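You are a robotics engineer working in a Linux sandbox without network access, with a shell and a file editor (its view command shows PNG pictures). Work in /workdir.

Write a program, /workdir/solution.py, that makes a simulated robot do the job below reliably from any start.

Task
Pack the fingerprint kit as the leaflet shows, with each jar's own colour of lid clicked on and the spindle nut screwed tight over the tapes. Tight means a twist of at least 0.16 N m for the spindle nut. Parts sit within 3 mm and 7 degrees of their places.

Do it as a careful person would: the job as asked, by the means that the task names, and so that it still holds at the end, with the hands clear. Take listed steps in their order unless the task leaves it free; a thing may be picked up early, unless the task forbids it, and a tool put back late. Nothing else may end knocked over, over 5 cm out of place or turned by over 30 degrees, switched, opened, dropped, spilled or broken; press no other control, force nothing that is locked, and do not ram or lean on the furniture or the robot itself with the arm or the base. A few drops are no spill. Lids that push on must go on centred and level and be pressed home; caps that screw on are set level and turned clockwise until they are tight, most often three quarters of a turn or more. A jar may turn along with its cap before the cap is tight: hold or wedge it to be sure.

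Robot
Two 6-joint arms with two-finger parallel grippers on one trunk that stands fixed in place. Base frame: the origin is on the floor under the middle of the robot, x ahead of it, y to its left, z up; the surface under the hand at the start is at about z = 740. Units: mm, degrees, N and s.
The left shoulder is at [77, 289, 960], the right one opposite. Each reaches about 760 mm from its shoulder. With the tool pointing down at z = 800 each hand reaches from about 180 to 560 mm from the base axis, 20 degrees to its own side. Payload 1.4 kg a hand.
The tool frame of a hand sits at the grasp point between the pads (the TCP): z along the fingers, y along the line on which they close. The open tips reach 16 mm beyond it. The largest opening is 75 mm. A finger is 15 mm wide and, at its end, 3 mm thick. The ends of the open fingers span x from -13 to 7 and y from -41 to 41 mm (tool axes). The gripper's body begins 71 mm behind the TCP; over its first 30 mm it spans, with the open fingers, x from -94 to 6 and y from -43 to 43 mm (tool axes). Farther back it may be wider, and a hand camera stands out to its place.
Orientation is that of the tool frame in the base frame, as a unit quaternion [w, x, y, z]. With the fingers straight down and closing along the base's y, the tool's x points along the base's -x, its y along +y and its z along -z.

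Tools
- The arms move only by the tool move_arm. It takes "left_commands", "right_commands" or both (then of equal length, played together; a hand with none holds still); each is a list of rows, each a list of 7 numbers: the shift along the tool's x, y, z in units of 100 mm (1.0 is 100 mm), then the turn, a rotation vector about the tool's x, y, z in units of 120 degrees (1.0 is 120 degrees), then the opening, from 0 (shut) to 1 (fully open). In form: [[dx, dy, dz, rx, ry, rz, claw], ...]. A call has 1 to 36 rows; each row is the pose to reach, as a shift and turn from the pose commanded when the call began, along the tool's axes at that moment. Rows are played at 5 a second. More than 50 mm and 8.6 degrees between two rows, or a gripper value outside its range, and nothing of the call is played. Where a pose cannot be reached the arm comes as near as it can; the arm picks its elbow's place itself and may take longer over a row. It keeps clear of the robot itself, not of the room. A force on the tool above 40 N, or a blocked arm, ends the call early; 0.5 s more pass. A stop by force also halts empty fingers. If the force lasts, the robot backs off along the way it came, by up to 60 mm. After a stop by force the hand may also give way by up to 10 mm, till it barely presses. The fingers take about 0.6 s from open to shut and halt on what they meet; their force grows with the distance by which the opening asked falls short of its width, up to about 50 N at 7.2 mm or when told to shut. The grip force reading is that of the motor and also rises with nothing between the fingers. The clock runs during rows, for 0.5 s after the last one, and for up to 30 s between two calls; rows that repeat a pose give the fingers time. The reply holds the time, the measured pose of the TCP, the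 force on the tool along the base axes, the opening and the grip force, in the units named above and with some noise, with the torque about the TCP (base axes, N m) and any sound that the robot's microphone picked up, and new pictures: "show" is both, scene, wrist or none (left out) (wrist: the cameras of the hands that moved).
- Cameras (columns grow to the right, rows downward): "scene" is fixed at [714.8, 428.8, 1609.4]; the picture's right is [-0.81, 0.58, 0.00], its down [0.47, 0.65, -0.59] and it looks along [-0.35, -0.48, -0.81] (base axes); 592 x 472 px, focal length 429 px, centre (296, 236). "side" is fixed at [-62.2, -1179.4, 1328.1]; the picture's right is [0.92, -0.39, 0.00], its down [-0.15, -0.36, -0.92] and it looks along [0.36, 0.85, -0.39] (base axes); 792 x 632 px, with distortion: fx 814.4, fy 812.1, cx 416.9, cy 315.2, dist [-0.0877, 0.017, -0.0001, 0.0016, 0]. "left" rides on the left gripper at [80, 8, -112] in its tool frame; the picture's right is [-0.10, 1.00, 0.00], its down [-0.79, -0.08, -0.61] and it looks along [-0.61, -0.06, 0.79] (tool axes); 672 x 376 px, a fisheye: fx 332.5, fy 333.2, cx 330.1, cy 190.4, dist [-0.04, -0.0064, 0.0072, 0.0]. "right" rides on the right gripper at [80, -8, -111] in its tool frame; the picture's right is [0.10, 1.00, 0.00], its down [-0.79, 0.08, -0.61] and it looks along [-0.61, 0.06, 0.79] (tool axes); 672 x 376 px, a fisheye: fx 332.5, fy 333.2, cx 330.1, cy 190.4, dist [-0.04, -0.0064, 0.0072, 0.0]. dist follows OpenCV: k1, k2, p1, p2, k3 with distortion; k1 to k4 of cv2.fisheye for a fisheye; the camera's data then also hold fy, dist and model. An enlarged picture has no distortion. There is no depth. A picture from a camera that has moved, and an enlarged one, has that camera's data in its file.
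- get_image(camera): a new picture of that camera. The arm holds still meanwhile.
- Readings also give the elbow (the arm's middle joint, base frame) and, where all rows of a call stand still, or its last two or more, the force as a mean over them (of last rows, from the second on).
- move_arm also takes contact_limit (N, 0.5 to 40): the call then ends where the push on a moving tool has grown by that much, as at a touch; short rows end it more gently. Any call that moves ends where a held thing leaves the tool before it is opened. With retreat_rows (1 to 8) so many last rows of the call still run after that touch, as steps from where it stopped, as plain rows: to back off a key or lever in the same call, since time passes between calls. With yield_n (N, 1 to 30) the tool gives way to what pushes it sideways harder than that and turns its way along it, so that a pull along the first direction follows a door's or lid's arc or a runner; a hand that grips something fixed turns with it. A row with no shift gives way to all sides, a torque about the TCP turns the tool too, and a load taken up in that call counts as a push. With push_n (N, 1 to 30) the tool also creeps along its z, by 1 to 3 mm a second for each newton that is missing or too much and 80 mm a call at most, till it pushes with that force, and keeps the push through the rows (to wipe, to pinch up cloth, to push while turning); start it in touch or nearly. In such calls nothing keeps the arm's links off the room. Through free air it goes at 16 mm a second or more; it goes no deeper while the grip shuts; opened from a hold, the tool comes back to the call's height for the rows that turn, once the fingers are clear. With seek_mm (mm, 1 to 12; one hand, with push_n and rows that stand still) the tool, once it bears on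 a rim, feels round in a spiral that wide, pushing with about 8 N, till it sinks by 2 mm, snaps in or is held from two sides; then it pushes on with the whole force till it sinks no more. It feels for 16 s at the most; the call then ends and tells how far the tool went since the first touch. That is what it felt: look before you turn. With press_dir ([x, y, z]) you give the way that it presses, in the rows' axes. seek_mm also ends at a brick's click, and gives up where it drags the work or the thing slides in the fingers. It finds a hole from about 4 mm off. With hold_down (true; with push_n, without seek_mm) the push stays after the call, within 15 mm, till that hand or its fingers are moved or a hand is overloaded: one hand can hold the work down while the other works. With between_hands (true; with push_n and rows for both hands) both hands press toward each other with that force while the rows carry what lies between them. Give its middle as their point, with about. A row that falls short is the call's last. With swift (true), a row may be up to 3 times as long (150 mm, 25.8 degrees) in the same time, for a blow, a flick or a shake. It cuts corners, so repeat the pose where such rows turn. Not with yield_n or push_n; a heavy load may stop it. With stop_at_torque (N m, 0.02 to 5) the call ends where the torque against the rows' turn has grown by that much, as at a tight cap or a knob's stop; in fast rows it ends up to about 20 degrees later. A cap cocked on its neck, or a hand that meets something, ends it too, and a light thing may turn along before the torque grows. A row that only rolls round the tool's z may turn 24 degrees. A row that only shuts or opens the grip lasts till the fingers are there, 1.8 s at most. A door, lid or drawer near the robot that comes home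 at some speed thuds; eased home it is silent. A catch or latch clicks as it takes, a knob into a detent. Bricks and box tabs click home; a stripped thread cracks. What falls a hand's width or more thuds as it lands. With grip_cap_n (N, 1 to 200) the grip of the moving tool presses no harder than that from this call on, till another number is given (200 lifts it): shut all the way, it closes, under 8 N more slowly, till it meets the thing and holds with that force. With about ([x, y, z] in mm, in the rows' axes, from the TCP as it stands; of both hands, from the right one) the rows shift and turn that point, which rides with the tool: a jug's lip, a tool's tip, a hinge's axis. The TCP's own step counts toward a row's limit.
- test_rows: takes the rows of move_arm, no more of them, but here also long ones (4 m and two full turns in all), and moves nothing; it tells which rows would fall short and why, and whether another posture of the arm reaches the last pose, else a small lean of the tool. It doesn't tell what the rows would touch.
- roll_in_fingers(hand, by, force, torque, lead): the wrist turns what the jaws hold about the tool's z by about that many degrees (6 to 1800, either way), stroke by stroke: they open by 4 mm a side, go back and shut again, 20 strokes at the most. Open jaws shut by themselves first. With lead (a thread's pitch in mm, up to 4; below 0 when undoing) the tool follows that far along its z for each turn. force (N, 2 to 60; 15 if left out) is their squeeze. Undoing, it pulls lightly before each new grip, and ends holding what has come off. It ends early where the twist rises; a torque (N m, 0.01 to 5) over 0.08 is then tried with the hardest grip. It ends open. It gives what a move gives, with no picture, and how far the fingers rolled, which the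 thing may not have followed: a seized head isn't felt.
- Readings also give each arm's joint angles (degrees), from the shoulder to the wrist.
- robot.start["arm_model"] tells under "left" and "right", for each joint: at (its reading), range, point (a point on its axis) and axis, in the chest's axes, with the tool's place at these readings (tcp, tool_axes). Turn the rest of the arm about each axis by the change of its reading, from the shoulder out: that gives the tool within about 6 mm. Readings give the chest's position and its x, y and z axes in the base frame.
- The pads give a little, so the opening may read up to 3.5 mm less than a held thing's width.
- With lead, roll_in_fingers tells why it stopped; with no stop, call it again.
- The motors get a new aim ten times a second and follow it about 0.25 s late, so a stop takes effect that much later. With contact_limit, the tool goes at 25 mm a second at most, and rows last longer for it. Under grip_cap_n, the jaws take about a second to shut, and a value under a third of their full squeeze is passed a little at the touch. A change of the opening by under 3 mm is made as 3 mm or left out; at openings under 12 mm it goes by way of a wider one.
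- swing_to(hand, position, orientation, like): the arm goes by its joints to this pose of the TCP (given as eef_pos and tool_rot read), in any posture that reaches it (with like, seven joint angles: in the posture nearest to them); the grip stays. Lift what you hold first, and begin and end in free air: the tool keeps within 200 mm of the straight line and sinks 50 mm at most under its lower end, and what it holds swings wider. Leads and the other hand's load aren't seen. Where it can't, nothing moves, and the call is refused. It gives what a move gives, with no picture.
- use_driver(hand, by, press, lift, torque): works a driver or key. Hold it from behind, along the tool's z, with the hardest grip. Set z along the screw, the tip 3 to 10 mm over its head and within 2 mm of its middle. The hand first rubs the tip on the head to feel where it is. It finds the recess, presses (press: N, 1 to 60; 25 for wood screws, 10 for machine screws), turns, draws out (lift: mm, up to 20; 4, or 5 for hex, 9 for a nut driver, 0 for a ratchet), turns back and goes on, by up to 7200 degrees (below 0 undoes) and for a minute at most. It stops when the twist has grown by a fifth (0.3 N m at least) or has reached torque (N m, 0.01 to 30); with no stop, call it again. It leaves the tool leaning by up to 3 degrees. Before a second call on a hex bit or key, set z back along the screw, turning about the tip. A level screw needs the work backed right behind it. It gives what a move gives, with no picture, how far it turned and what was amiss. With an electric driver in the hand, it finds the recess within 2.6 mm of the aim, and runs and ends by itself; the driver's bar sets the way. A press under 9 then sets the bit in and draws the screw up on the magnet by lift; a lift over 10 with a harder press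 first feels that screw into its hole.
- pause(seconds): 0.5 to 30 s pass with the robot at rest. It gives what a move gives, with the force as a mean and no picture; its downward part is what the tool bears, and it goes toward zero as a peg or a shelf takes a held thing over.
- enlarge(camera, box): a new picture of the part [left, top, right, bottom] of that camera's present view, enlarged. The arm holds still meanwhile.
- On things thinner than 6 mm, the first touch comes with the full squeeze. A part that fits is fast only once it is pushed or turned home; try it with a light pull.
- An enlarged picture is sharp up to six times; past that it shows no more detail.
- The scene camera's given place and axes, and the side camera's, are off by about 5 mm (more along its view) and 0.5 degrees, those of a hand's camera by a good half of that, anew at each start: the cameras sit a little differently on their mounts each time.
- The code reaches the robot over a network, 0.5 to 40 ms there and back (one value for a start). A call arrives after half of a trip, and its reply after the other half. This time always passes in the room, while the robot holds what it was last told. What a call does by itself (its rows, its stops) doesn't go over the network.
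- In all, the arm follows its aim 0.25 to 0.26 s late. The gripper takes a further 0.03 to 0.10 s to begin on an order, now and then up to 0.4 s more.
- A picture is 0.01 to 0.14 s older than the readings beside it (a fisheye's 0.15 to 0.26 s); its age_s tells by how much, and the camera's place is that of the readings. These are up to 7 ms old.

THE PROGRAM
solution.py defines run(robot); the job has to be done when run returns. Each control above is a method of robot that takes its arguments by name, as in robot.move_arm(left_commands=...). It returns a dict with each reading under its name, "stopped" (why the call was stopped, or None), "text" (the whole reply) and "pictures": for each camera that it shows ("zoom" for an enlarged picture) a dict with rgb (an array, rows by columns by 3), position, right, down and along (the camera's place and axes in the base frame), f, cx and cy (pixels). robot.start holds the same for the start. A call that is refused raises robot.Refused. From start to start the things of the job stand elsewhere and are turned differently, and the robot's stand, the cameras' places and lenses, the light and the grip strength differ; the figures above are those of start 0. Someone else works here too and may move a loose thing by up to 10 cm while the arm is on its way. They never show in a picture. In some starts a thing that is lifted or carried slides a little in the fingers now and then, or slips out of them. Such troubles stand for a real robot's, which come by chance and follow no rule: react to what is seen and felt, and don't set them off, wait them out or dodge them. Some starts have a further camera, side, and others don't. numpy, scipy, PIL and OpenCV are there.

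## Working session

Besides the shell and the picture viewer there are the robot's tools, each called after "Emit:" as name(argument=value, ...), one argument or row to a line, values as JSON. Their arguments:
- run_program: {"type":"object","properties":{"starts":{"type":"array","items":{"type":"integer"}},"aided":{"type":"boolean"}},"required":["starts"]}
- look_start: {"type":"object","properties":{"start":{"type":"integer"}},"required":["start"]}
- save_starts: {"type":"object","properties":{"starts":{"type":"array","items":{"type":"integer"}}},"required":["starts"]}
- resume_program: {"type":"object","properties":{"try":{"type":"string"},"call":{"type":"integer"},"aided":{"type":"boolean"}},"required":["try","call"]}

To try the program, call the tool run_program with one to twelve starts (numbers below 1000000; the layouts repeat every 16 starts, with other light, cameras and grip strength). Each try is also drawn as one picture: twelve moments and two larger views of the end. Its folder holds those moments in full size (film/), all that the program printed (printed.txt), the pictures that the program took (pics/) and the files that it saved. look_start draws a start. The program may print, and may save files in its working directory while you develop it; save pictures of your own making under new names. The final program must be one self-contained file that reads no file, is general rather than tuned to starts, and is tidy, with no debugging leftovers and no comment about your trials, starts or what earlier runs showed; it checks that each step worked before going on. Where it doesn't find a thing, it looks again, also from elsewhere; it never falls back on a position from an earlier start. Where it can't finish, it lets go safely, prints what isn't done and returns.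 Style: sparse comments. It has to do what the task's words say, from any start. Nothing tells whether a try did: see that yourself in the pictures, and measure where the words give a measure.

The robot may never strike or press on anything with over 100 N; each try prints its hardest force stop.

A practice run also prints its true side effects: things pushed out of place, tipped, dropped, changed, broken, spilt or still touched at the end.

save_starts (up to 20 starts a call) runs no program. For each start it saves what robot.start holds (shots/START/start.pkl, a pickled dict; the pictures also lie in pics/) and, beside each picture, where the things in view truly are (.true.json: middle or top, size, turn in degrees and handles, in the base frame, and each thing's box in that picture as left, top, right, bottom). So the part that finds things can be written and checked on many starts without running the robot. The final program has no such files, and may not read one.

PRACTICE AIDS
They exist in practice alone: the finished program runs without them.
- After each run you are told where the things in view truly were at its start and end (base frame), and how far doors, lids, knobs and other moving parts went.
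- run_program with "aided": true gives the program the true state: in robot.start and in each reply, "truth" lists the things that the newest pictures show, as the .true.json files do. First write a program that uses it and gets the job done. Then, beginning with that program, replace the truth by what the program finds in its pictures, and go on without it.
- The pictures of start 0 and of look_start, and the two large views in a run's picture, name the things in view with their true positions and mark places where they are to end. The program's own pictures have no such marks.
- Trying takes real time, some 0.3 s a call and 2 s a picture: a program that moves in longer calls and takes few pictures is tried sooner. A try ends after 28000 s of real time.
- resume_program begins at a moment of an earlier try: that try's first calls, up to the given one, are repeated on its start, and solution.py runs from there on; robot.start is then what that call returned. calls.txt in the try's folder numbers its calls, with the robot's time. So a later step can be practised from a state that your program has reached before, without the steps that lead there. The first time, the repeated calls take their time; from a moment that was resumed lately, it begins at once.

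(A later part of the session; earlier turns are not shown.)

```bash
cd /workdir && cat src/h_job.py
```

```text
from g_plan import *
#MAIN


# ---------------------------------------------------------------- the job

CREEP = np.array([0.18, 0.07, 0.18, 0.05, 0.3, 0.05])
SLIDES = [(4 + abs(way) / 8, np.r_[way * Z, 0, 0, 0], [0.6, 0.2, 1.5, 0.2, 1, 0.2]) for way in (0, -4, -8, -12, -16, -20, 4, 8, 12)]
SWIVELS = [(4 + abs(angle) / 8, np.r_[0, 0, 0, angle * Y], [1.2, 0.2, 1.2, 0.3, 2 + abs(angle) / 15, 0.3])
           for size in (4, 9, 15, 22, 30, 40) for angle in (size, -size)]
SLIPS = SLIDES[:6] + [(6, 0, 10 * CREEP)] + [(cost + 3, *doubt) for cost, *doubt in SWIVELS]
KNOCKS = [(cost - 2, *doubt) for cost, *doubt in SLIDES] + [(4, 0, 10 * CREEP)] + SWIVELS
GRIPPED = [1, 0.4, 0.7, 0.7, 0.7, 0.7]
STUCK = [(7, np.r_[height * Z, 0, 0, 0], [1.2, 1.2, 2, 2.5, 2.5, 1.5]) for height in (6, 11, 16, 22)]
LEANS = [(4, np.r_[0, 0, 0, turn], [1, 1, 0.3, 2, 2, 0]) for turn in 6 * circle(6)]
PECKS = np.vstack([np.zeros((2, 3)), 1.6 * circle(5)])
TIGHT = 0.24


def centred(T, part):
    """A part's pose in the tool's frame, once the fingers have squared it up between them."""
    up = unit(T[:3, 2] * [1, 0, 1])
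    side = unit(T[:3, 1] - up * (up @ T[:3, 1]))
    if not part.is_round:
        side = max(Y, -Y, np.cross(up, Y), np.cross(Y, up), key=lambda way: way @ T[:3, 1])
    return pose(T[:3, 3] * [1, 0, 1], np.c_[np.cross(side, up), side, up])


class Packer(Planner):
    unsure = True  # whether the table has to be looked over before the next step
    way, setbacks = None, 0  # the plan for the part in hand, and how often it was tried

    def reach_for(self, part, plan):
        """Brings the open fingers around a part, looking twice on the way down."""
        arm = plan.arm
        target = lambda height: raised(part.pose @ plan.grasp, height)
        for other in self.arms:
            if other is not arm:
                self.park(other)
        lift = hover_height(part, plan.grip)
        self.travel(arm, target(lift), min(OPEN, plan.grip.width + SPARE))
        turn, lean = 0 if part.is_round else 5, 1 if part.kind.foot else 0
        near = [(4, 0, [5, 5, 0, 0, 0, turn])] + LEANS * part.is_slim
        far = [] if part.done else [(6, 0, [10, 10, lean / 3, lean, lean, turn])]
        for height, tolerance, doubts in ((lift - 20, np.inf, near + far), (0, 1.5, near)):
            if not self.confirm(part, doubts, arm) and not part.done:
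                part.deny('it is not where it was seen')
            arm.lower(target(height), PAD, tolerance)

    def grips(self, plan, force):
        plan.arm.squeeze(force)
        log('  gripped', plan.arm.width)  #DBG
        return -3.8 < plan.arm.width - plan.grip.width < 4

    def take(self, part, plan):
        arm, before = plan.arm, (self.belief.mean.copy(), self.belief.cov.copy())
        try:
            self.reach_for(part, plan)
            log('  off', to_twist(inverse(part.pose @ plan.grasp) @ arm.pose))  #DBG
            if not self.grips(plan, part.kind.squeeze):
                part.deny('the fingers did not close on it')
        except Failure:
            self.belief.mean, self.belief.cov = before  # the looks may have fitted the wrong edges
            raise
        part.origin = part.pose
        part.put(arm.pose @ centred(inverse(arm.pose) @ part.pose, part), GRIPPED, arm)
        arm.load = part
        arm.rise(30)
        self.check_load(arm)
        log('  in hand', to_twist(plan.grasp @ part.local(self.belief.mean)), arm.width)  #DBG

    def check_load(self, arm, knocked=False):
        """Measures how the part sits in the fingers."""
        part = arm.load
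        if arm.width < 6:
            raise Failure('it has slipped out of the fingers')
        self.belief.loosen(part.block, CREEP)
        doubts = [(2, -self.belief.mean[part.block], GRIPPED), *(KNOCKS if knocked else SLIPS)]
        return self.examine(part, doubts, arm, thorough=knocked)

    def holds_well(self, plan):
        part = plan.arm.load
        slid = -(plan.grasp @ part.local(self.belief.mean))[2, 3]
        return slid < 0.6 * (2 * part.middle[2] - plan.grip.tips)

    def holding(self, arm, T):
        """The tool pose that puts the held part at this pose."""
        return T @ inverse(arm.load.local(self.belief.mean))

    def foot(self, arm):
        return arm.load.local(self.belief.mean)[:3, 3]

    def offset(self, part):
        return (inverse(self.seat(part)) @ part.pose)[:3, 3]

    def clears(self, arm, poses):
        """Whether the hand's body and camera keep off everything at these poses."""
        gaps, far = self.gaps(arm, poses, hand_spheres(arm.side, arm.width), Solids(self.obstacles(arm, arm.load)))
        return ((gaps > 1) | (far < 110)).all(-1)

    def best_turn(self, arm, T, entry):
        """How the held part is best turned to go in at this pose; None if the hand can't take it there."""
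        turns, obstacles = spin(Z, np.arange(0, 360, 6.0 if arm.load.is_round else 180)), self.obstacles(arm, arm.load)
        poses = self.holding(arm, T @ turns)
        for spare in (1, 4, 8):
            costs = self.rate(arm, raised(poses, spare), arm.width + SPARE, entry + 25, obstacles)
            costs[~self.clears(arm, poses)] = np.inf
            if np.isfinite(costs.min()):
                return turns[costs.argmin()]
        return None

    def bring(self, arm, seat, entry):
        """Carries the held part to over a seat; returns the tool's pose by the part's height over that seat."""
        turn = self.best_turn(arm, seat(), entry)
        if turn is None:
            raise Failure('its place is out of reach')
        target = lambda height: self.holding(arm, raised(seat() @ turn, height))
        log('  bring', heading_of(target(0)), arm.solve(target(0)))  #DBG
        self.travel(arm, target(entry + 26 + 12 * (arm.load.kind.shape is TAPE)))
        return target

    def release(self, plan, rest, parent=None):
        """Lets go of the held part where it comes to rest, turned as it is."""
        arm, part = plan.arm, plan.arm.load
        rest = rest @ spin(Z, yaw_of(inverse(rest) @ part.pose))
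        arm.open(arm.width + SPARE)
        arm.load = None
        part.put(rest, SEATED, parent)
        arm.rise(hover_height(part, plan.grip))

    def set_down(self, plan):
        arm, part = plan.arm, plan.arm.load
        entry = DEPTH if plan.site[2, 3] > TABLE + 3 else 0
        target = self.bring(arm, lambda: plan.site, entry)
        for height in (entry + 10, -1):
            self.check_load(arm)
            arm.slide(target(height), self.foot(arm), step=6)
        self.release(plan, pose([*part.pose[:2, 3], plan.site[2, 3]], plan.site[:3, :3]))
        part.stand(part.pose, 1.5)
        if not self.confirm(part, [(4, 0, [4, 4, 0, 0, 0, 0])], arm):
            part.deny('it did not stay where it was put')

    def check_decks(self, fits):
        if any(fit.amiss for fit in fits) and not any(fit.size >= 20 and fit.share > 0.58 for fit in fits):
            raise Failure('the caddy is not where it was seen')

    def align(self, arm, knocked):
        """Looks at the held part over the caddy, with the fixed cameras too where the hand's own leaves doubt."""
        part = arm.load
        fits, decks = self.check_load(arm, knocked)
        if not fits[0].good: log('  NOT SEEN in hand')  #DBG
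        spread = np.diag(self.belief.predict(lambda x: inverse(self.caddy.locate(x)) @ part.locate(x))[1])
        log('  align', self.offset(part), lean_of(part.pose), '+-', np.sqrt(spread), 'force', arm.force, 'cams', len(fits))  #DBG
        if len(self.truth): log('  truth', [(t['name'], t['centre'], t['tilt']) for t in self.truth if 'caddy' in t['name'] or norm(np.array(t['centre'])[:2] - part.pose[:2, 3]) < 15], 'believed', locus(part.pose, part.shape.spheres[:, 2].max() / 2 * Z), self.caddy.pose[:3, 3])  #DBG
        if len(fits) == 1 and (spread[:2].sum() > 0.25 or not decks[0].good):
            decks += self.examine(part, [])[1]
            log('  watched', self.offset(part), lean_of(part.pose))  #DBG
        self.check_decks(decks)

    def sinks(self, arm):
        """Lets the held part creep into its seat, short of the bottom, where it would swivel; returns whether it went in."""
        part, entry = arm.load, arm.load.kind.entry
        floor, rows = entry - 4 if part.kind in (LIDS, NUTS) else 4.5, 7
        for force, ceiling in ((4, entry - 2), (4, entry - 4), (4, entry - 4), (7, 10)):
            before = self.offset(part)[2]
            arm.creep(rows, force)
            log('  crept', rows, before, self.offset(part), 'force', arm.force[2])  #DBG
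            if part.kind is NUTS and self.offset(part)[2] > floor:
                arm.creep(4, 8, seek_mm=4)
                log('  sought', self.offset(part))  #DBG
            *aside, height = self.offset(part)
            if height > ceiling or norm(aside) > (4 if height > entry - 8 else 8) or arm.width < 6:
                return False
            if height < floor:
                break
            rows = int((height - floor + 1) / np.clip((before - height) / rows, 1.4, 3.2)) + 1
        return True

    def enter(self, arm, target):
        """Lowers the held part into its seat, trying all around where it lands on the rim."""
        entry = arm.load.kind.entry
        for peck, aside in enumerate(pose(self.setbacks * PECKS)):
            for height, tolerance, knocked in ((entry + 13, np.inf, peck > 0), (entry + 3, 1.2, False)):
                self.align(arm, knocked)
                if not self.clears(arm, target(0)):
                    raise Failure('it has swivelled too far in the fingers')
                arm.lower(aside @ target(height), self.foot(arm), tolerance)
            inside = self.sinks(arm)
            arm.sync()
            if inside or 'snap' in arm.heard:
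                return
            log('  RIM')  #DBG
            arm.slide(target(entry + 24))
        raise Failure('it does not go in')

    def press(self, arm):
        rest = arm.aim
        for force in (14, 22, 29, 35):
            if 'snap' not in arm.heard:
                arm.bear(-force * Z, point=self.foot(arm), rows=3, hold=2)
                log('  press', force, self.offset(arm.load), lean_of(arm.load.pose), arm.force, arm.torque)  #DBG
        arm.send(np.linspace(arm.aim, rest, 4)[1:], hold=2)
        if 'snap' not in arm.heard:
            raise Failure('it did not click')

    def start_thread(self, arm, target):
        seat = self.seat(arm.load)
        poses = seat @ spin(-Z, np.arange(0, 91, 5.0)) @ inverse(seat) @ target(self.offset(arm.load)[2] - 1)
        usable = np.isfinite(self.rate(arm, poses, arm.width + SPARE, 30, self.obstacles(arm, arm.load))).cumprod().sum()
        log('  first stroke', 5 * usable - 5)  #DBG
        if usable > 1:
            arm.twist(poses[:usable], TIGHT)

    def insert(self, plan):
        arm, part = plan.arm, plan.arm.load
        target, arm.heard = self.bring(arm, lambda: self.seat(part), part.kind.entry), ''
        try:
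            self.enter(arm, target)
            if part.kind is LIDS:
                self.press(arm)
            elif part.kind is NUTS:
                self.start_thread(arm, target)
        except (Failure, self.robot.Refused):
            if not (part.kind is LIDS and 'snap' in arm.heard):
                raise
        self.release(plan, raised(self.seat(part), self.offset(part)[2] * (part.kind is NUTS)), self.caddy)
        part.done = True
        if part.kind is NUTS:
            self.belief.loosen(part.block, [0, 0, 1.5, 0, 0, 0])
        if part.kind is not LIDS:
            self.inspect(part, arm)

    def inspect(self, part, arm=None):
        """Makes sure that a packed part sits in its place."""
        part.done = False
        if not self.confirm(part, STUCK * bool(arm) + LEANS * part.is_slim, arm):
            part.deny('it did not stay in its place')
        T = inverse(self.seat(part)) @ part.pose
        *aside, height = locus(T, part.middle) - part.middle
        log('  seated', part.name, np.r_[aside, height], lean_of(T), 'caddy', self.caddy.pose[:3, 3])  #DBG
        if norm(aside) > 2.7 or height > (12 if part.kind is NUTS else 3.5) or lean_of(T) > 6:
            raise Failure('it does not sit right')
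        part.done = True

    def tighten(self, nut):
        """Turns the nut clockwise, stroke by stroke, till it is down and its torque stops the hand twice."""
        plan, sweep = self.plan_strokes(nut)
        arm, stops, low = plan.arm, 0, False
        self.reach_for(nut, plan)
        if norm(self.offset(nut)[:2]) > 4 or lean_of(nut.pose) > 8:
            nut.done = False
            raise Failure('it has come off its thread')
        grasp = spin(Z, yaw_of(inverse(self.seat(nut)) @ nut.pose)) @ plan.grasp
        tool = lambda angles: raised(self.seat(nut), self.offset(nut)[2] - 0.5) @ spin(-Z, angles) @ grasp
        for _ in range(int(3000 / sweep) + 4):
            low = low or self.offset(nut)[2] < 1
            if not self.grips(plan, 50 if low else 20):
                raise Failure('the fingers did not close on it')
            stopped = arm.twist(tool(np.linspace(0, sweep, int(sweep / (2.5 if low else 7)) + 2)[1:]), TIGHT)
            log('  stroke', self.offset(nut), 'head', heading_of(arm.pose), 'T', arm.torque, 'w', arm.width, arm.heard)  #DBG
            stops = stops + 1 if stopped else 0
            arm.open(plan.grip.width + SPARE)
            if stops >= (2 if low else 4):
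                break
            turned = sweep / 2 + wrap(heading_of(tool(sweep / 2)) - heading_of(arm.pose))
            arm.follow(arm.solve(tool(np.linspace(turned, 0, 12)[1:])), hold=1)
            self.belief.loosen(nut.block, [0, 0, 0.4, 0, 0, 0])
            self.check_decks(self.examine(nut, [] if low else [(4, 0, [2, 2, 3, 3, 3, 0])], arm)[1])
        arm.rise(hover_height(nut, plan.grip))
        if not (low and stops >= 2):
            raise Failure('it does not screw down tight')
        return True

    @property
    def carrier(self):
        return next((arm for arm in self.arms if arm.load), None)

    def withdraw(self, arm):
        arm.sync()
        if arm.load:
            arm.squeeze(arm.load.kind.squeeze)
            if arm.width < 6:
                arm.load.lose()
                arm.load = None
        if arm.pose[2, 3] < 925:
            if not arm.load:
                arm.open(max(arm.opening, arm.width + SPARE))
            arm.rise(60)

    def take_stock(self):
        for arm in self.arms:
            self.withdraw(arm)
        if self.carrier:
            self.check_caddy(self.fixed_shots() + [(self.carrier, self.snap(self.carrier))])
        else:
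            self.survey()
        self.unsure = False

    def attempt(self, step, part, tries):
        """Repeats a step till it says that it is done, and takes stock after each failure."""
        for arm in self.arms:
            arm.snags.clear()
        for _ in range(tries):
            try:
                if self.unsure:
                    self.take_stock()
                self.venture = None
                if step(part):
                    return True
            except (Failure, ValueError, self.robot.Refused) as failure:
                log('FAILURE', part.name, failure, __import__('traceback').format_exc() if isinstance(failure, ValueError) else '')  #DBG
                self.dump()  #DBG
                print(f'{part.name}: {failure}')
                self.unsure = True
                if self.venture:
                    self.venture[0].snags.append(self.venture[1])
        return False

    def put_back(self, part):
        """Sets the held part down where it came from or elsewhere; failing that, with the hand as it took it."""
        arm = self.carrier
        if arm:
            self.setbacks += 1
            sites = [T for T in (part.origin, *self.free_sites(part)) if self.best_turn(arm, T, DEPTH) is not None]
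            if sites and self.setbacks < 7:
                self.set_down(self.way._replace(site=sites[max(self.setbacks - 3, 0) % len(sites)]))
            else:
                self.travel(arm, raised(part.origin @ self.way.grasp, 40))
                self.let_go(part)
        return True

    def let_go(self, part):
        """Lowers the held part gently onto whatever is below it."""
        arm, self.unsure = self.carrier, True
        if arm:
            for _ in range(4):
                arm.creep(30, 3)
            arm.open(arm.width + SPARE)
            part.lose()
            arm.load = None
        return True

    def pack(self, part):
        """Moves a part to its seat or to a site on the way; after two failures, or if it hangs by its edge, it is put back."""
        if not part.known:
            raise Failure('it is not to be seen')
        if not (part.done or self.carrier):
            self.way, self.setbacks = self.plan(part), 0
            self.take(part, self.way)
        if self.carrier and self.setbacks < 2 and self.holds_well(self.way):
            self.setbacks += 1
            (self.insert if self.way.site is None else self.set_down)(self.way)
        self.put_back(part)
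        return part.done and (part.kind is not NUTS or self.tighten(part))

    def recheck(self, part):
        for arm in self.arms:
            self.park(arm)
        self.inspect(part)
        return True

    def work(self):
        """Packs all parts in order, then checks those that stand loose once more; returns what is left undone."""
        undone, parts = [], list(self.parts.values())
        for part in parts + [part for part in parts if part.shape not in (JAR, LID, TAPE, NUT)]:
            log('=====', part.name, time.process_time()); self.dump() if self.caddy.known else 0  #DBG
            if part.name in undone or part.done and self.attempt(self.recheck, part, 1):
                continue
            if part.support in undone or not self.attempt(self.pack, part, 12):
                undone.append(part.name)
                if self.carrier and not self.attempt(self.put_back, part, 4) and not self.attempt(self.let_go, part, 3):
                    break
        return [part.name for part in parts if part.name in undone or not part.done]


def run(robot):
    packer = Packer(robot)
    undone = packer.work()
    for arm in packer.arms:
        try:
            packer.withdraw(arm)
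            if not arm.load:
                packer.park(arm)
        except (Failure, ValueError, robot.Refused) as failure:
            print(f'{arm.name} hand: {failure}')
    print('Not done: ' + ', '.join(undone) if undone else 'The kit is packed.')
```

```bash
cd /workdir && cat src/e_world.py src/f_survey.py
```

```text
from d_arm import *
#MAIN


# ---------------------------------------------------------------- the kit

Grip = namedtuple('Grip', 'width tips heading')  # height of the fingertips over the foot; heading None: any
Kind = namedtuple('Kind', 'shape patch foot entry squeeze grips')  # foot: its height at the start; entry: the way into its seat
DEPTH = 22
SEATED = [0.6, 0.6, 0.4, 0.7, 0.7, 1.0]
JARS = Kind(JAR, ((20.5, 20.5), 0, 44), 0, DEPTH, 35, [Grip(42, 25, None)])
LIDS = Kind(LID, ((22.4, 22.4), 0, 15), 0, 10, 50, [Grip(44.8, 2.5, None)])
CARDS = Kind(CARD, ((8, 28), 14, 66, False), 8, DEPTH, 18, [Grip(56, 44, 0), Grip(16, 42, 90)])
INKS = CARDS._replace(shape=INK)
TAPES = Kind(TAPE, ((27, 27), 0, 24), 0, 50, 25, [Grip(54, 5, None)])
NUTS = Kind(NUT, ((18, 18), 0, 18), 0, 12, 50, [Grip(36, 4, None), Grip(36, 9, None)])
TORCHES = Kind(TORCH, ((12.5, 12.5), 0, 84), 0, DEPTH, 35, [Grip(28.8, 64, None)])
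LOUPES = Kind(LOUPE, ((19, 19), 0, 40), 0, DEPTH, 30, [Grip(35, 29, None)])
BRUSHES = Kind(BRUSH, ((6, 6), 20, 82), 6, DEPTH, 22, [Grip(24, 112, None)])
WANDS = Kind(WAND, ((8, 8), 82, 102), 6, DEPTH, 35, [Grip(15.8, 80, None)])
KIT = [  # in the leaflet's order: name, kind, colour, place of the foot on the caddy, what it rests on
    ('black jar', JARS, BLACK, (-125, -40, -DEPTH), None),
    ('white jar', JARS, WHITE, (-60, -40, -DEPTH), None),
    ('red jar', JARS, RED, (5, -40, -DEPTH), None),
    ('black lid', LIDS, BLACK, (-125, -40, 36 - DEPTH), 'black jar'),
    ('white lid', LIDS, WHITE, (-60, -40, 36 - DEPTH), 'white jar'),
    ('red lid', LIDS, RED, (5, -40, 36 - DEPTH), 'red jar'),
    ('white cards', CARDS, WHITE, (66, -40, -DEPTH), None),
    ('black cards', CARDS, BLACK, (104, -40, -DEPTH), None),
    ('ink box', INKS, BLUE, (142, -40, -DEPTH), None),
    ('lower tape', TAPES, YELLOW, (125, 40, 0), None),
    ('upper tape', TAPES._replace(entry=26), YELLOW, (125, 40, 24), 'lower tape'),
    ('spindle nut', NUTS, BLACK, (125, 40, 50), 'upper tape'),
    ('torch', TORCHES, PURPLE, (-5, 42, -DEPTH), None),
    ('loupe', LOUPES, BRASS, (53, 42, -DEPTH), None),
    ('outer brush', BRUSHES, ORANGE, (-140, 42, -DEPTH), None),
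    ('inner brush', BRUSHES, ORANGE, (-98, 42, -DEPTH), None),
    ('wand', WANDS, BLACK, (-56, 42, -DEPTH), None)]


class Thing:
    def __init__(self, belief, name, shape, patch=None):
        self.belief, self.name, self.shape, self.patch = belief, name, shape, patch
        self.block = belief.add(np.ones(6))
        self.base = self.pivot = self.parent = None

    def put(self, T, sigma, parent=None):
        """The uncertainty is about the thing's foot in the parent's axes or, in a hand, about the pads in upright axes."""
        local = T if parent is None else inverse(parent.pose) @ T
        up = local[:3, 2]
        self.pivot = pose(PAD, np.c_[np.cross(Y, up), Y, up]) if isinstance(parent, Arm) else pose(local[:3, 3])
        self.base, self.parent = inverse(self.pivot) @ local, parent
        self.belief.fade(self.block, 0, sigma)

    def local(self, x):
        return self.pivot @ from_twist(x[..., self.block]) @ self.base

    def locate(self, x):
        return self.local(x) if self.parent is None else self.parent.locate(x) @ self.local(x)

    @property
    def pose(self):
        return self.locate(self.belief.mean)

    @property
    def known(self):
        return self.base is not None


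class Part(Thing):
    def __init__(self, belief, name, kind, colour, seat, support):
        super().__init__(belief, name, kind.shape, Patch(colour, *kind.patch))
        self.kind, self.seat, self.support = kind, pose(seat), support
        self.is_round, self.is_slim, self.done = kind.grips[0].heading is None, kind in (BRUSHES, WANDS), False
        self.middle = kind.shape.solids[:, [2, 5]].sum(1).max() / 2 * Z
        self.origin, self.last, self.denied = None, None, []

    def lose(self):
        self.last, self.base = self.pose[:3, 3], None

    def deny(self, reason):
        self.lose()
        self.denied.append(self.last)
        raise Failure(reason)

    def stand(self, T, spread):
        lean = 1.0 if self.kind.foot else 0.05
        self.put(T, [spread, spread, 0.1 + lean / 3, lean, lean, 0.01 if self.is_round else spread])


class FixedCamera:
    def __init__(self, belief, name, picture):
        self.name, self.picture = name, picture
        self.block = belief.add([7, 7, 7, 0.5, 0.5, 0.5])

    def camera(self, x, picture):
        place = picture.nominal[:3, 3]
        return pose(place) @ from_twist(x[..., self.block]) @ pose(-place) @ picture.nominal


class World:
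    """What is known of the things on the table, kept up to date from the cameras."""

    def __init__(self, robot):
        self.robot, self.belief = robot, Belief()
        self.arms = [Arm(robot, self.belief, name) for name in SIDES]
        pictures = robot.start['pictures']
        self.cameras = [FixedCamera(self.belief, name, Picture(pictures[name])) for name in ('scene', 'side') if name in pictures]
        self.caddy = Thing(self.belief, 'caddy', CADDY, Patch(GREEN, (170, 80), TABLE - DECK, 0, False))
        self.leaflet = Thing(self.belief, 'leaflet', LEAFLET, Patch(GREEN, (1, 73), 11, 80, False))
        self.racks = [Thing(self.belief, 'brush rack', BRUSH_RACK), Thing(self.belief, 'card rack', CARD_RACK)]
        self.parts = {row[0]: Part(self.belief, *row) for row in KIT}

    def things(self, *left_out):
        things = [self.caddy, *self.parts.values(), *self.racks, self.leaflet]
        return [thing for thing in things if thing.known and thing not in left_out]

    def seat(self, part):
        return self.caddy.pose @ part.seat

    def robot_solids(self, source):
        arms = [group for arm in self.arms for group in arm.solids(whole=arm is not source)]
        return [(pose(2 * (X + Z)), FURNITURE.solids[1:])] + arms

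    def view(self, source, picture):
        return View(picture, source.camera(self.belief.mean, picture), Solids(self.robot_solids(source)))

    def fit(self, source, picture, thing, blinds):
        relative = lambda x: inverse(source.camera(x, picture)) @ thing.locate(x)
        to_camera = inverse(source.camera(self.belief.mean, picture))
        # The line where a part enters the caddy looks like its foot, so the deck hides a little more than it does.
        groups = blinds + [(raised(other.pose, 2.5 * (other is self.caddy)), other.shape.cores) for other in self.things(thing)]
        fit = Fit(picture, thing.shape, *self.belief.predict(relative), Solids([(to_camera @ T, rows) for T, rows in groups]))
        fit.source = source
        share, count = (0.55, 60) if thing is self.caddy else (0.36 if isinstance(source, Arm) else 0.6, 20)
        agrees = fit.share > share + 0.03 * fit.surprise and fit.surprise < 9
        fit.good, fit.amiss = agrees and fit.count >= count, not agrees and fit.size >= count
        fit.plain = fit.good and fit.share > 0.5
        log('     ', source.name, thing.name, 'ok' if fit.good else 'NO', 'share', fit.share, 'n', fit.count, 'of', fit.size, 'sur', fit.surprise, to_twist(inverse(fit.guess) @ fit.pose)) if fit.count and not getattr(self, 'quiet', 0) else 0  #DBG
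        return fit, relative

    def weigh(self, shots, thing, doubts=()):
        """Fits a thing to pictures and learns from them. A doubt is a way in which it may have shifted, with a cost."""
        belief, options = self.belief, []
        before, blinds = (belief.mean, belief.cov), [self.robot_solids(source) for source, _ in shots]
        for block, cost, shift, sigma in [(thing.block, 0, 0, np.zeros(6)), *doubts]:
            if options and cost + max(option[0] for option in options) >= 24 * sum(fit.size >= 12 for fit in options[0][1]):
                continue
            belief.mean, belief.cov = (value.copy() for value in before)
            belief.mean[block] += shift
            belief.loosen(block, sigma)
            fits = []
            self.quiet = bool(options)  #DBG
            for shot, solids in zip(shots, blinds):
                fit, relative = self.fit(*shot, thing, solids)
                fit.shifted = bool(options)
                fits.append(fit)
                if fit.good:
                    belief.update(relative, fit.pose, fit.information, fit.pull)
            if not options or any(fit.good for fit in fits):
                merit = sum(map(Fit.merit, fits, options[0][1] if options else fits))
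                options.append((merit - cost, fits, (belief.mean, belief.cov)))
        self.quiet = False  #DBG
        _, fits, (belief.mean, belief.cov) = max(options, key=lambda option: option[0])
        if fits[0].shifted: log('    DOUBT', thing.name, '+'.join(f.source.name for f in fits), 'share', np.array([f.share for f in options[0][1]]), np.array([f.share for f in fits]), 'merit', options[0][0], _, to_twist(inverse(options[0][1][0].guess) @ fits[0].pose))  #DBG
        for fit in fits: self.draw(fit.picture, fit)  #DBG
        return fits

    def observe(self, source, picture, things):
        for thing in things:
            self.weigh([(source, picture)], thing)
        if not getattr(self, 'hush', 0): self.save(source, picture)  #DBG

    def draw(self, picture, fit):  #DBG
        if not hasattr(picture, 'drawn'): picture.drawn = cv2.resize((255 * (picture.rgb[:, :, ::-1] / 255) ** 0.7).astype(np.uint8), None, fx=1.5, fy=1.5, interpolation=cv2.INTER_CUBIC)  #DBG
        if fit.count:  #DBG
            for (u, v), hit in zip(picture.project(apply(fit.pose, fit.rows[:, 0])) * 1.5 + 0.25, fit.hits): cv2.circle(picture.drawn, (int(u * 4), int(v * 4)), 3, ((0, 255, 0) if fit.good else (255, 255, 0)) if hit else (0, 0, 255), -1, cv2.LINE_AA, 2)  #DBG
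    def dump(self, *args, name=None):  #DBG
        file = name or 'd%03d.pkl' % self.shots  #DBG
        robots = [self.robot] + [a.robot for a in self.arms]; self.robot = self.arms[0].robot = self.arms[1].robot = None  #DBG
        def state(o): return {k: v for k, v in vars(o).items() if isinstance(v, (np.ndarray, float, bool, int, type(None)))}  #DBG
        things = [self.caddy, *self.parts.values(), *self.racks, self.leaflet]  #DBG
        name = lambda o: o and o.name  #DBG
        pickle.dump(dict(args=args, belief=state(self.belief), world=state(self), arms=[(state(a), name(a.load)) for a in self.arms], things=[(state(t), name(t.parent)) for t in things]), open(file, 'wb'))  #DBG
        self.robot, self.arms[0].robot, self.arms[1].robot = robots  #DBG
    def restore(self, file):  #DBG
        d = pickle.load(open(file, 'rb')); things = [self.caddy, *self.parts.values(), *self.racks, self.leaflet]; by = {o.name: o for o in things + self.arms}  #DBG
        vars(self.belief).update(d['belief']); vars(self).update({k: v for k, v in d['world'].items() if k != 'robot'})  #DBG
        for a, (st, load) in zip(self.arms, d['arms']): st.pop('robot', 0); vars(a).update(st); a.load = by.get(load)  #DBG
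        for t, (st, parent) in zip(things, d['things']): vars(t).update(st); t.parent = by.get(parent)  #DBG
        return d['args']  #DBG
    def save(self, source, picture):  #DBG
        self.shots = getattr(self, 'shots', 0) + 1  #DBG
        log('   shot', self.shots, 't', max(float(a.clock) for a in self.arms))  #DBG
        if hasattr(picture, 'drawn'): cv2.imwrite('s%03d.jpg' % self.shots, picture.drawn, [cv2.IMWRITE_JPEG_QUALITY, 85])  #DBG

    def snap(self, source):
        reply = self.robot.get_image(camera=source.name); self.truth = np.array(reply.get('truth') or [], object); return Picture(reply['pictures'][source.name])  #DBG
        return Picture(self.robot.get_image(camera=source.name)['pictures'][source.name])

    def zoom(self, source, point, size):
        """An enlarged picture, so many mm wide, around a point; None if the camera doesn't show it."""
        place = source.camera(self.belief.mean, source.picture)
        local = apply(inverse(place), point[None])
        centre = source.picture.project(local)[0]
        if local[0, 2] < 20 or not source.picture.holds(centre):
            return None
        half = np.minimum(max(size * source.picture.focal[0] / norm(local), source.picture.size[0] / 6), source.picture.size) / 2
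        centre = np.clip(centre, half, source.picture.size - half)
        box = [int(value) for value in (*(centre - half), *(centre + half))]
        return Picture(self.robot.enlarge(camera=source.name, box=box)['pictures']['zoom'])

    def examine(self, part, doubts, arm=None, thorough=False):
        """Measures a part with a hand's camera and, unless that plainly shows it unmoved, with the fixed ones too.

        Returns the fits of the part and those of the caddy."""
        doubts, shots, decks = [(part.block, *doubt) for doubt in doubts], [], []
        neighbours = [thing for thing in self.things(part, self.caddy, self.leaflet) if norm((thing.pose - part.pose)[:2, 3]) < 130]
        for source in [arm] * bool(arm) + self.cameras:
            picture = self.snap(arm) if source is arm else self.zoom(source, locus(part.pose, 25 * Z), 220)
            if picture:
                shots.append((source, picture))
                decks += self.weigh(shots[-1:], self.caddy, [(arm.wander, 4, 0, 5 * WANDER)] if source is arm else ())
                self.hush = True  #DBG
                self.observe(source, picture, neighbours)
                self.hush = False  #DBG
            if source is arm and part.parent is arm: self.dump(source.name, part.name, picture.nominal, name='h%03d.pkl' % (self.shots + 1))  #DBG
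            if source is arm and not thorough:
                before = self.belief.mean, self.belief.cov
                fits = self.weigh(shots, part, doubts)
                if fits[0].plain and not fits[0].shifted:
                    self.save(*shots[0])  #DBG
                    return fits, decks
                self.belief.mean, self.belief.cov = before
        fits = self.weigh(shots, part, doubts); [self.save(*shot) for shot in shots]; return fits, decks  #DBG
        return self.weigh(shots, part, doubts), decks

    def confirm(self, part, doubts, arm=None):
        """Measures a part anew; false if edges and colour speak against its being there."""
        fits = [fit for fit in self.examine(part, doubts, arm)[0] if fit.size >= 20]
        if not fits or any(fit.plain for fit in fits):
            return True
        colour = part.patch.match([self.view(fit.source, fit.picture) for fit in fits], part.pose[None])[0]
        log('  colour', colour, 'share', [round(float(fit.share), 2) for fit in fits], [fit.size for fit in fits])  #DBG
        return max(fit.share + 0.1 * fit.good for fit in fits) + max(colour, 0) / 2 > 0.55

    def check_mount(self, arm, picture):
        relative = lambda x: inverse(arm.camera(x, picture)) @ arm.locate(x)
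        fit = Fit(picture, finger_shape(arm.width), *self.belief.predict(relative), Solids([]))
        if fit.share > 0.6: pickle.dump(dict(arm=arm.name, q=arm.q, play=arm.play, thing='fingers', pose=fit.pose, info=fit.information, pull=fit.pull, nominal=picture.nominal, t=float(arm.clock)), open('fits.pkl', 'ab'))  #DBG
        if fit.share > 0.6:
            self.belief.update(relative, fit.pose, 0.3 * fit.information, 0.3 * fit.pull)
from e_world import *
#MAIN


# ---------------------------------------------------------------- the survey

LOOKOUTS = [((250, 330, 965), 0, 0), ((290, 130, 965), -20, 0), ((330, 30, 940), -45, 30), ((370, 90, 935), -110, -15),
            ((430, 170, 945), 60, 0), ((480, 320, 945), 0, 8), ((420, 450, 945), -75, 0), ((280, 480, 965), 10, 0)]
WHOLE = (WORK_LOW, WORK_HIGH)


def around(point, radius):
    return np.maximum(point[:2] - radius, WORK_LOW), np.minimum(point[:2] + radius, WORK_HIGH)


class Surveyor(World):
    surveys = 0

    def park(self, arm):
        if abs(arm.q - PARKED).max() > 5:
            arm.sync()
            arm.follow([PARKED], hold=1)

    def tour(self, arm):
        arm.sync()
        aside = (0, 20, -20)[self.surveys % 3]
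        for position, heading, pitch in LOOKOUTS:
            q = arm.solve(tool_pose(np.multiply(position, [1, arm.side, 1]), heading * arm.side + aside, pitch))
            if np.isfinite(q).all():
                arm.follow([np.clip(q, JOINT_LOW, JOINT_HIGH)], hold=2, opening=OPEN)
                yield self.snap(arm)
        self.park(arm)

    def fixed_shots(self):
        shots = [(camera, self.snap(camera)) for camera in self.cameras]
        shots += [(camera, self.zoom(camera, np.array([450, 280 * side, 760]), 700)) for camera in self.cameras for side in (1, -1)]
        return [(camera, picture) for camera, picture in shots if picture]

    def find_caddy(self, shots):
        views = [self.view(*shot) for shot in shots]
        guesses = self.caddy.patch.search(views, pose(DECK * Z), range(0, 180, 12), *WHOLE, Solids([]))
        best, before = (0, None), self.caddy.pose if self.caddy.known else None
        for T in [T @ spin(Z, flip) for _, T in guesses for flip in (0, 180)]:
            for source, picture in shots:
                self.caddy.put(T, [14, 14, 0.2, 0.01, 0.01, 5])
                fit, relative = self.fit(source, picture, self.caddy, self.robot_solids(source))
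                if fit.good and fit.count * fit.share ** 2 > best[0]:
                    best = fit.count * fit.share ** 2, T, fit, relative
        self.caddy.base = None
        if best[0] > 120:
            _, T, fit, relative = best
            self.caddy.put(T, [100, 100, 0.2, 0.01, 0.01, 30])
            self.belief.update(relative, fit.pose, fit.information, fit.pull)
        elif before is not None:
            self.caddy.put(before, [3, 3, 0.2, 0.01, 0.01, 1])
        log('caddy', best[0], self.caddy.known and self.caddy.pose[:3, 3], before is not None and before[:3, 3])  #DBG
        return best[0] > 120

    def check_caddy(self, shots):
        fits = (self.weigh([shot], self.caddy, [(self.caddy.block, 4, 0, [6, 6, 0, 0, 0, 3])])[0] for shot in shots)
        return self.caddy.known and any(fit.good and fit.share > 0.75 for fit in fits) or self.find_caddy(shots)

    def survey(self):
        """Looks the table over with all cameras, which also calibrates them, and finds what isn't known yet."""
        for arm in self.arms:
            self.park(arm)
        shots = self.fixed_shots()
        found = self.check_caddy(shots)
        for arm in self.arms:
            found = found or any(self.check_caddy([(arm, picture)]) for picture in self.tour(arm))
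            self.park(arm)
        if not found:
            raise Failure('the caddy is not to be seen')
        views = []
        for source, picture in shots:
            self.observe(source, picture, [self.caddy])
            views.append(self.view(source, picture))
        for arm in self.arms:
            for picture in self.tour(arm):
                self.check_mount(arm, picture)
                self.observe(arm, picture, self.things(self.leaflet))
                views.append(self.view(arm, picture))
        self.surveys += 1
        self.find_all(views, shots)
        for source, picture in shots:
            self.observe(source, picture, self.things())

    def taken(self, *left_out):
        groups = [(thing.pose, thing.shape.solids) for thing in self.things(*left_out)]
        if self.leaflet.known:
            groups.append((self.leaflet.pose, Shape().solid((150, 101, 100), (165, 225, 200)).solids))
        return Solids(groups)

    def find_all(self, views, shots):
        if not self.leaflet.known:
            rest = pose((TABLE + 3) * Z) @ spin(Y, 30)
            _, T = self.leaflet.patch.search(views, rest, range(-30, 31, 10), (500, -400), (900, 250), self.taken())[0]
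            log('leaflet', _, T[:3, 3], yaw_of(T))  #DBG
            self.leaflet.put(T, [6, 6, 1, 0.3, 1, 5])
            for source, picture in shots:
                self.observe(source, picture, [self.leaflet])
            log('leaflet', self.leaflet.pose[:3, 3], yaw_of(self.leaflet.pose))  #DBG
        for view in views:
            view.cover(Solids([(self.leaflet.pose, LEAFLET.solids[:1] + [0, 0, 0, 3, 8, 5, 0])]))
        spots = grid(range(220, 700, 30), range(-450, 451, 30), [TABLE])
        names, weights = np.moveaxis([view.colours(spots[:, None] + 45 * circle(8)) for view in views], 1, 0)
        self.tabletop = spots[((weights * (names <= GLARE)).sum(0) > 0.5 * weights.sum(0)).all(1)]
        self.find_seated(views)
        loose = [part for part in self.parts.values() if not part.done]
        gone = [part for part in loose if not part.known or part.patch.match(views, part.pose[None])[0] < 0.15]
        log('gone', [part.name for part in gone])  #DBG
        for part in loose:
            doubles = not part.kind.foot and any(part.patch.colour == other.patch.colour for other in gone)
            if part.known and (part in gone or doubles):
                part.lose()
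        self.find(views, {part: around(part.last, 140) for part in loose if not part.known and part.last is not None}, 0.3)
        self.find(views, {part: WHOLE for part in loose if not part.known and part.kind not in (WANDS, CARDS)})
        for rack, kinds in zip(self.racks, ((BRUSHES, WANDS), (CARDS, INKS))):
            self.find_row(views, rack, [part for part in loose if part.kind in kinds], gone)

    def find_seated(self, views):
        """A part that was lost sight of at its seat may be in it after all. A lid can't be told from its jar by colour."""
        for part in self.parts.values():
            if not part.known and part.origin is not None and part.kind is not LIDS:
                seat = raised(self.seat(part), 11 * (part.kind is NUTS))
                if norm(part.last[:2] - seat[:2, 3]) < 15 and part.patch.match(views, seat[None])[0] > 0.22:
                    log('found seated', part.name)  #DBG
                    part.put(seat, SEATED, self.caddy)
                    part.done = True

    def find_row(self, views, rack, members, gone):
        """Seeks the faint members of a rack beside the plain ones; the row shows how the rack and its cards are turned."""
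        feet = [part.pose[:3, 3] for part in members if part.known]
        self.find(views, {part: around(np.mean(feet, 0), 130) if feet else WHOLE for part in members if not part.known})
        row = [part for part in members if part.known and part.origin is None]
        if len(row) == 3 and any(part in gone for part in row):
            feet = np.array([part.pose[:2, 3] for part in row])
            along = np.linalg.svd(feet - feet.mean(0))[2][0]
            rack.put(pose([*feet.mean(0), TABLE]) @ spin(Z, np.degrees(np.arctan2(*along[::-1]))), [3, 3, 0.1, 0.05, 0.05, 3])
        for part in row:
            if part in gone and rack.known:
                part.stand(pose(part.pose[:3, 3], rack.pose[:3, :3]), 3)

    def find(self, views, regions, least=0.22):
        """Seeks each part in its region. Things of one colour match each other's places too, so these are shared out jointly."""
        parts, matches = list(regions), []
        for i, part in enumerate(parts):
            yaws, taken = [0] if part.is_round else range(0, 180, 20), self.taken(*self.racks if part.kind.foot else ())
            for score, T in part.patch.search(views, pose((TABLE + part.kind.foot) * Z), yaws, *regions[part], taken):
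                score -= 0.1 * sum(norm(T[:2, 3] - spot[:2]) < 15 for spot in part.denied)
                if score > least and all(norm(T[:2, 3] - other.pose[:2, 3]) > 30 for other in self.parts.values() if other.known):
                    matches.append((score, i, T))
        spots, table, poses = [], np.zeros((len(parts), len(matches))), {}
        for score, i, T in sorted(matches, key=lambda match: -match[0]):
            j = next((j for j, spot in enumerate(spots) if norm(T[:2, 3] - spot) < 30), len(spots))
            spots += [T[:2, 3]] * (j == len(spots))
            table[i, j], poses[i, j] = max((table[i, j], poses.get((i, j))), (score ** 2, T), key=lambda entry: entry[0])
        for i, j in zip(*linear_sum_assignment(table, maximize=True)):
            if table[i, j]:
                parts[i].stand(poses[i, j], 3)
                log('found', parts[i].name, table[i, j] ** 0.5, poses[i, j][:2, 3], yaw_of(poses[i, j]), 'next', np.sort(np.delete(table[i], j))[-2:] ** 0.5)  #DBG
```

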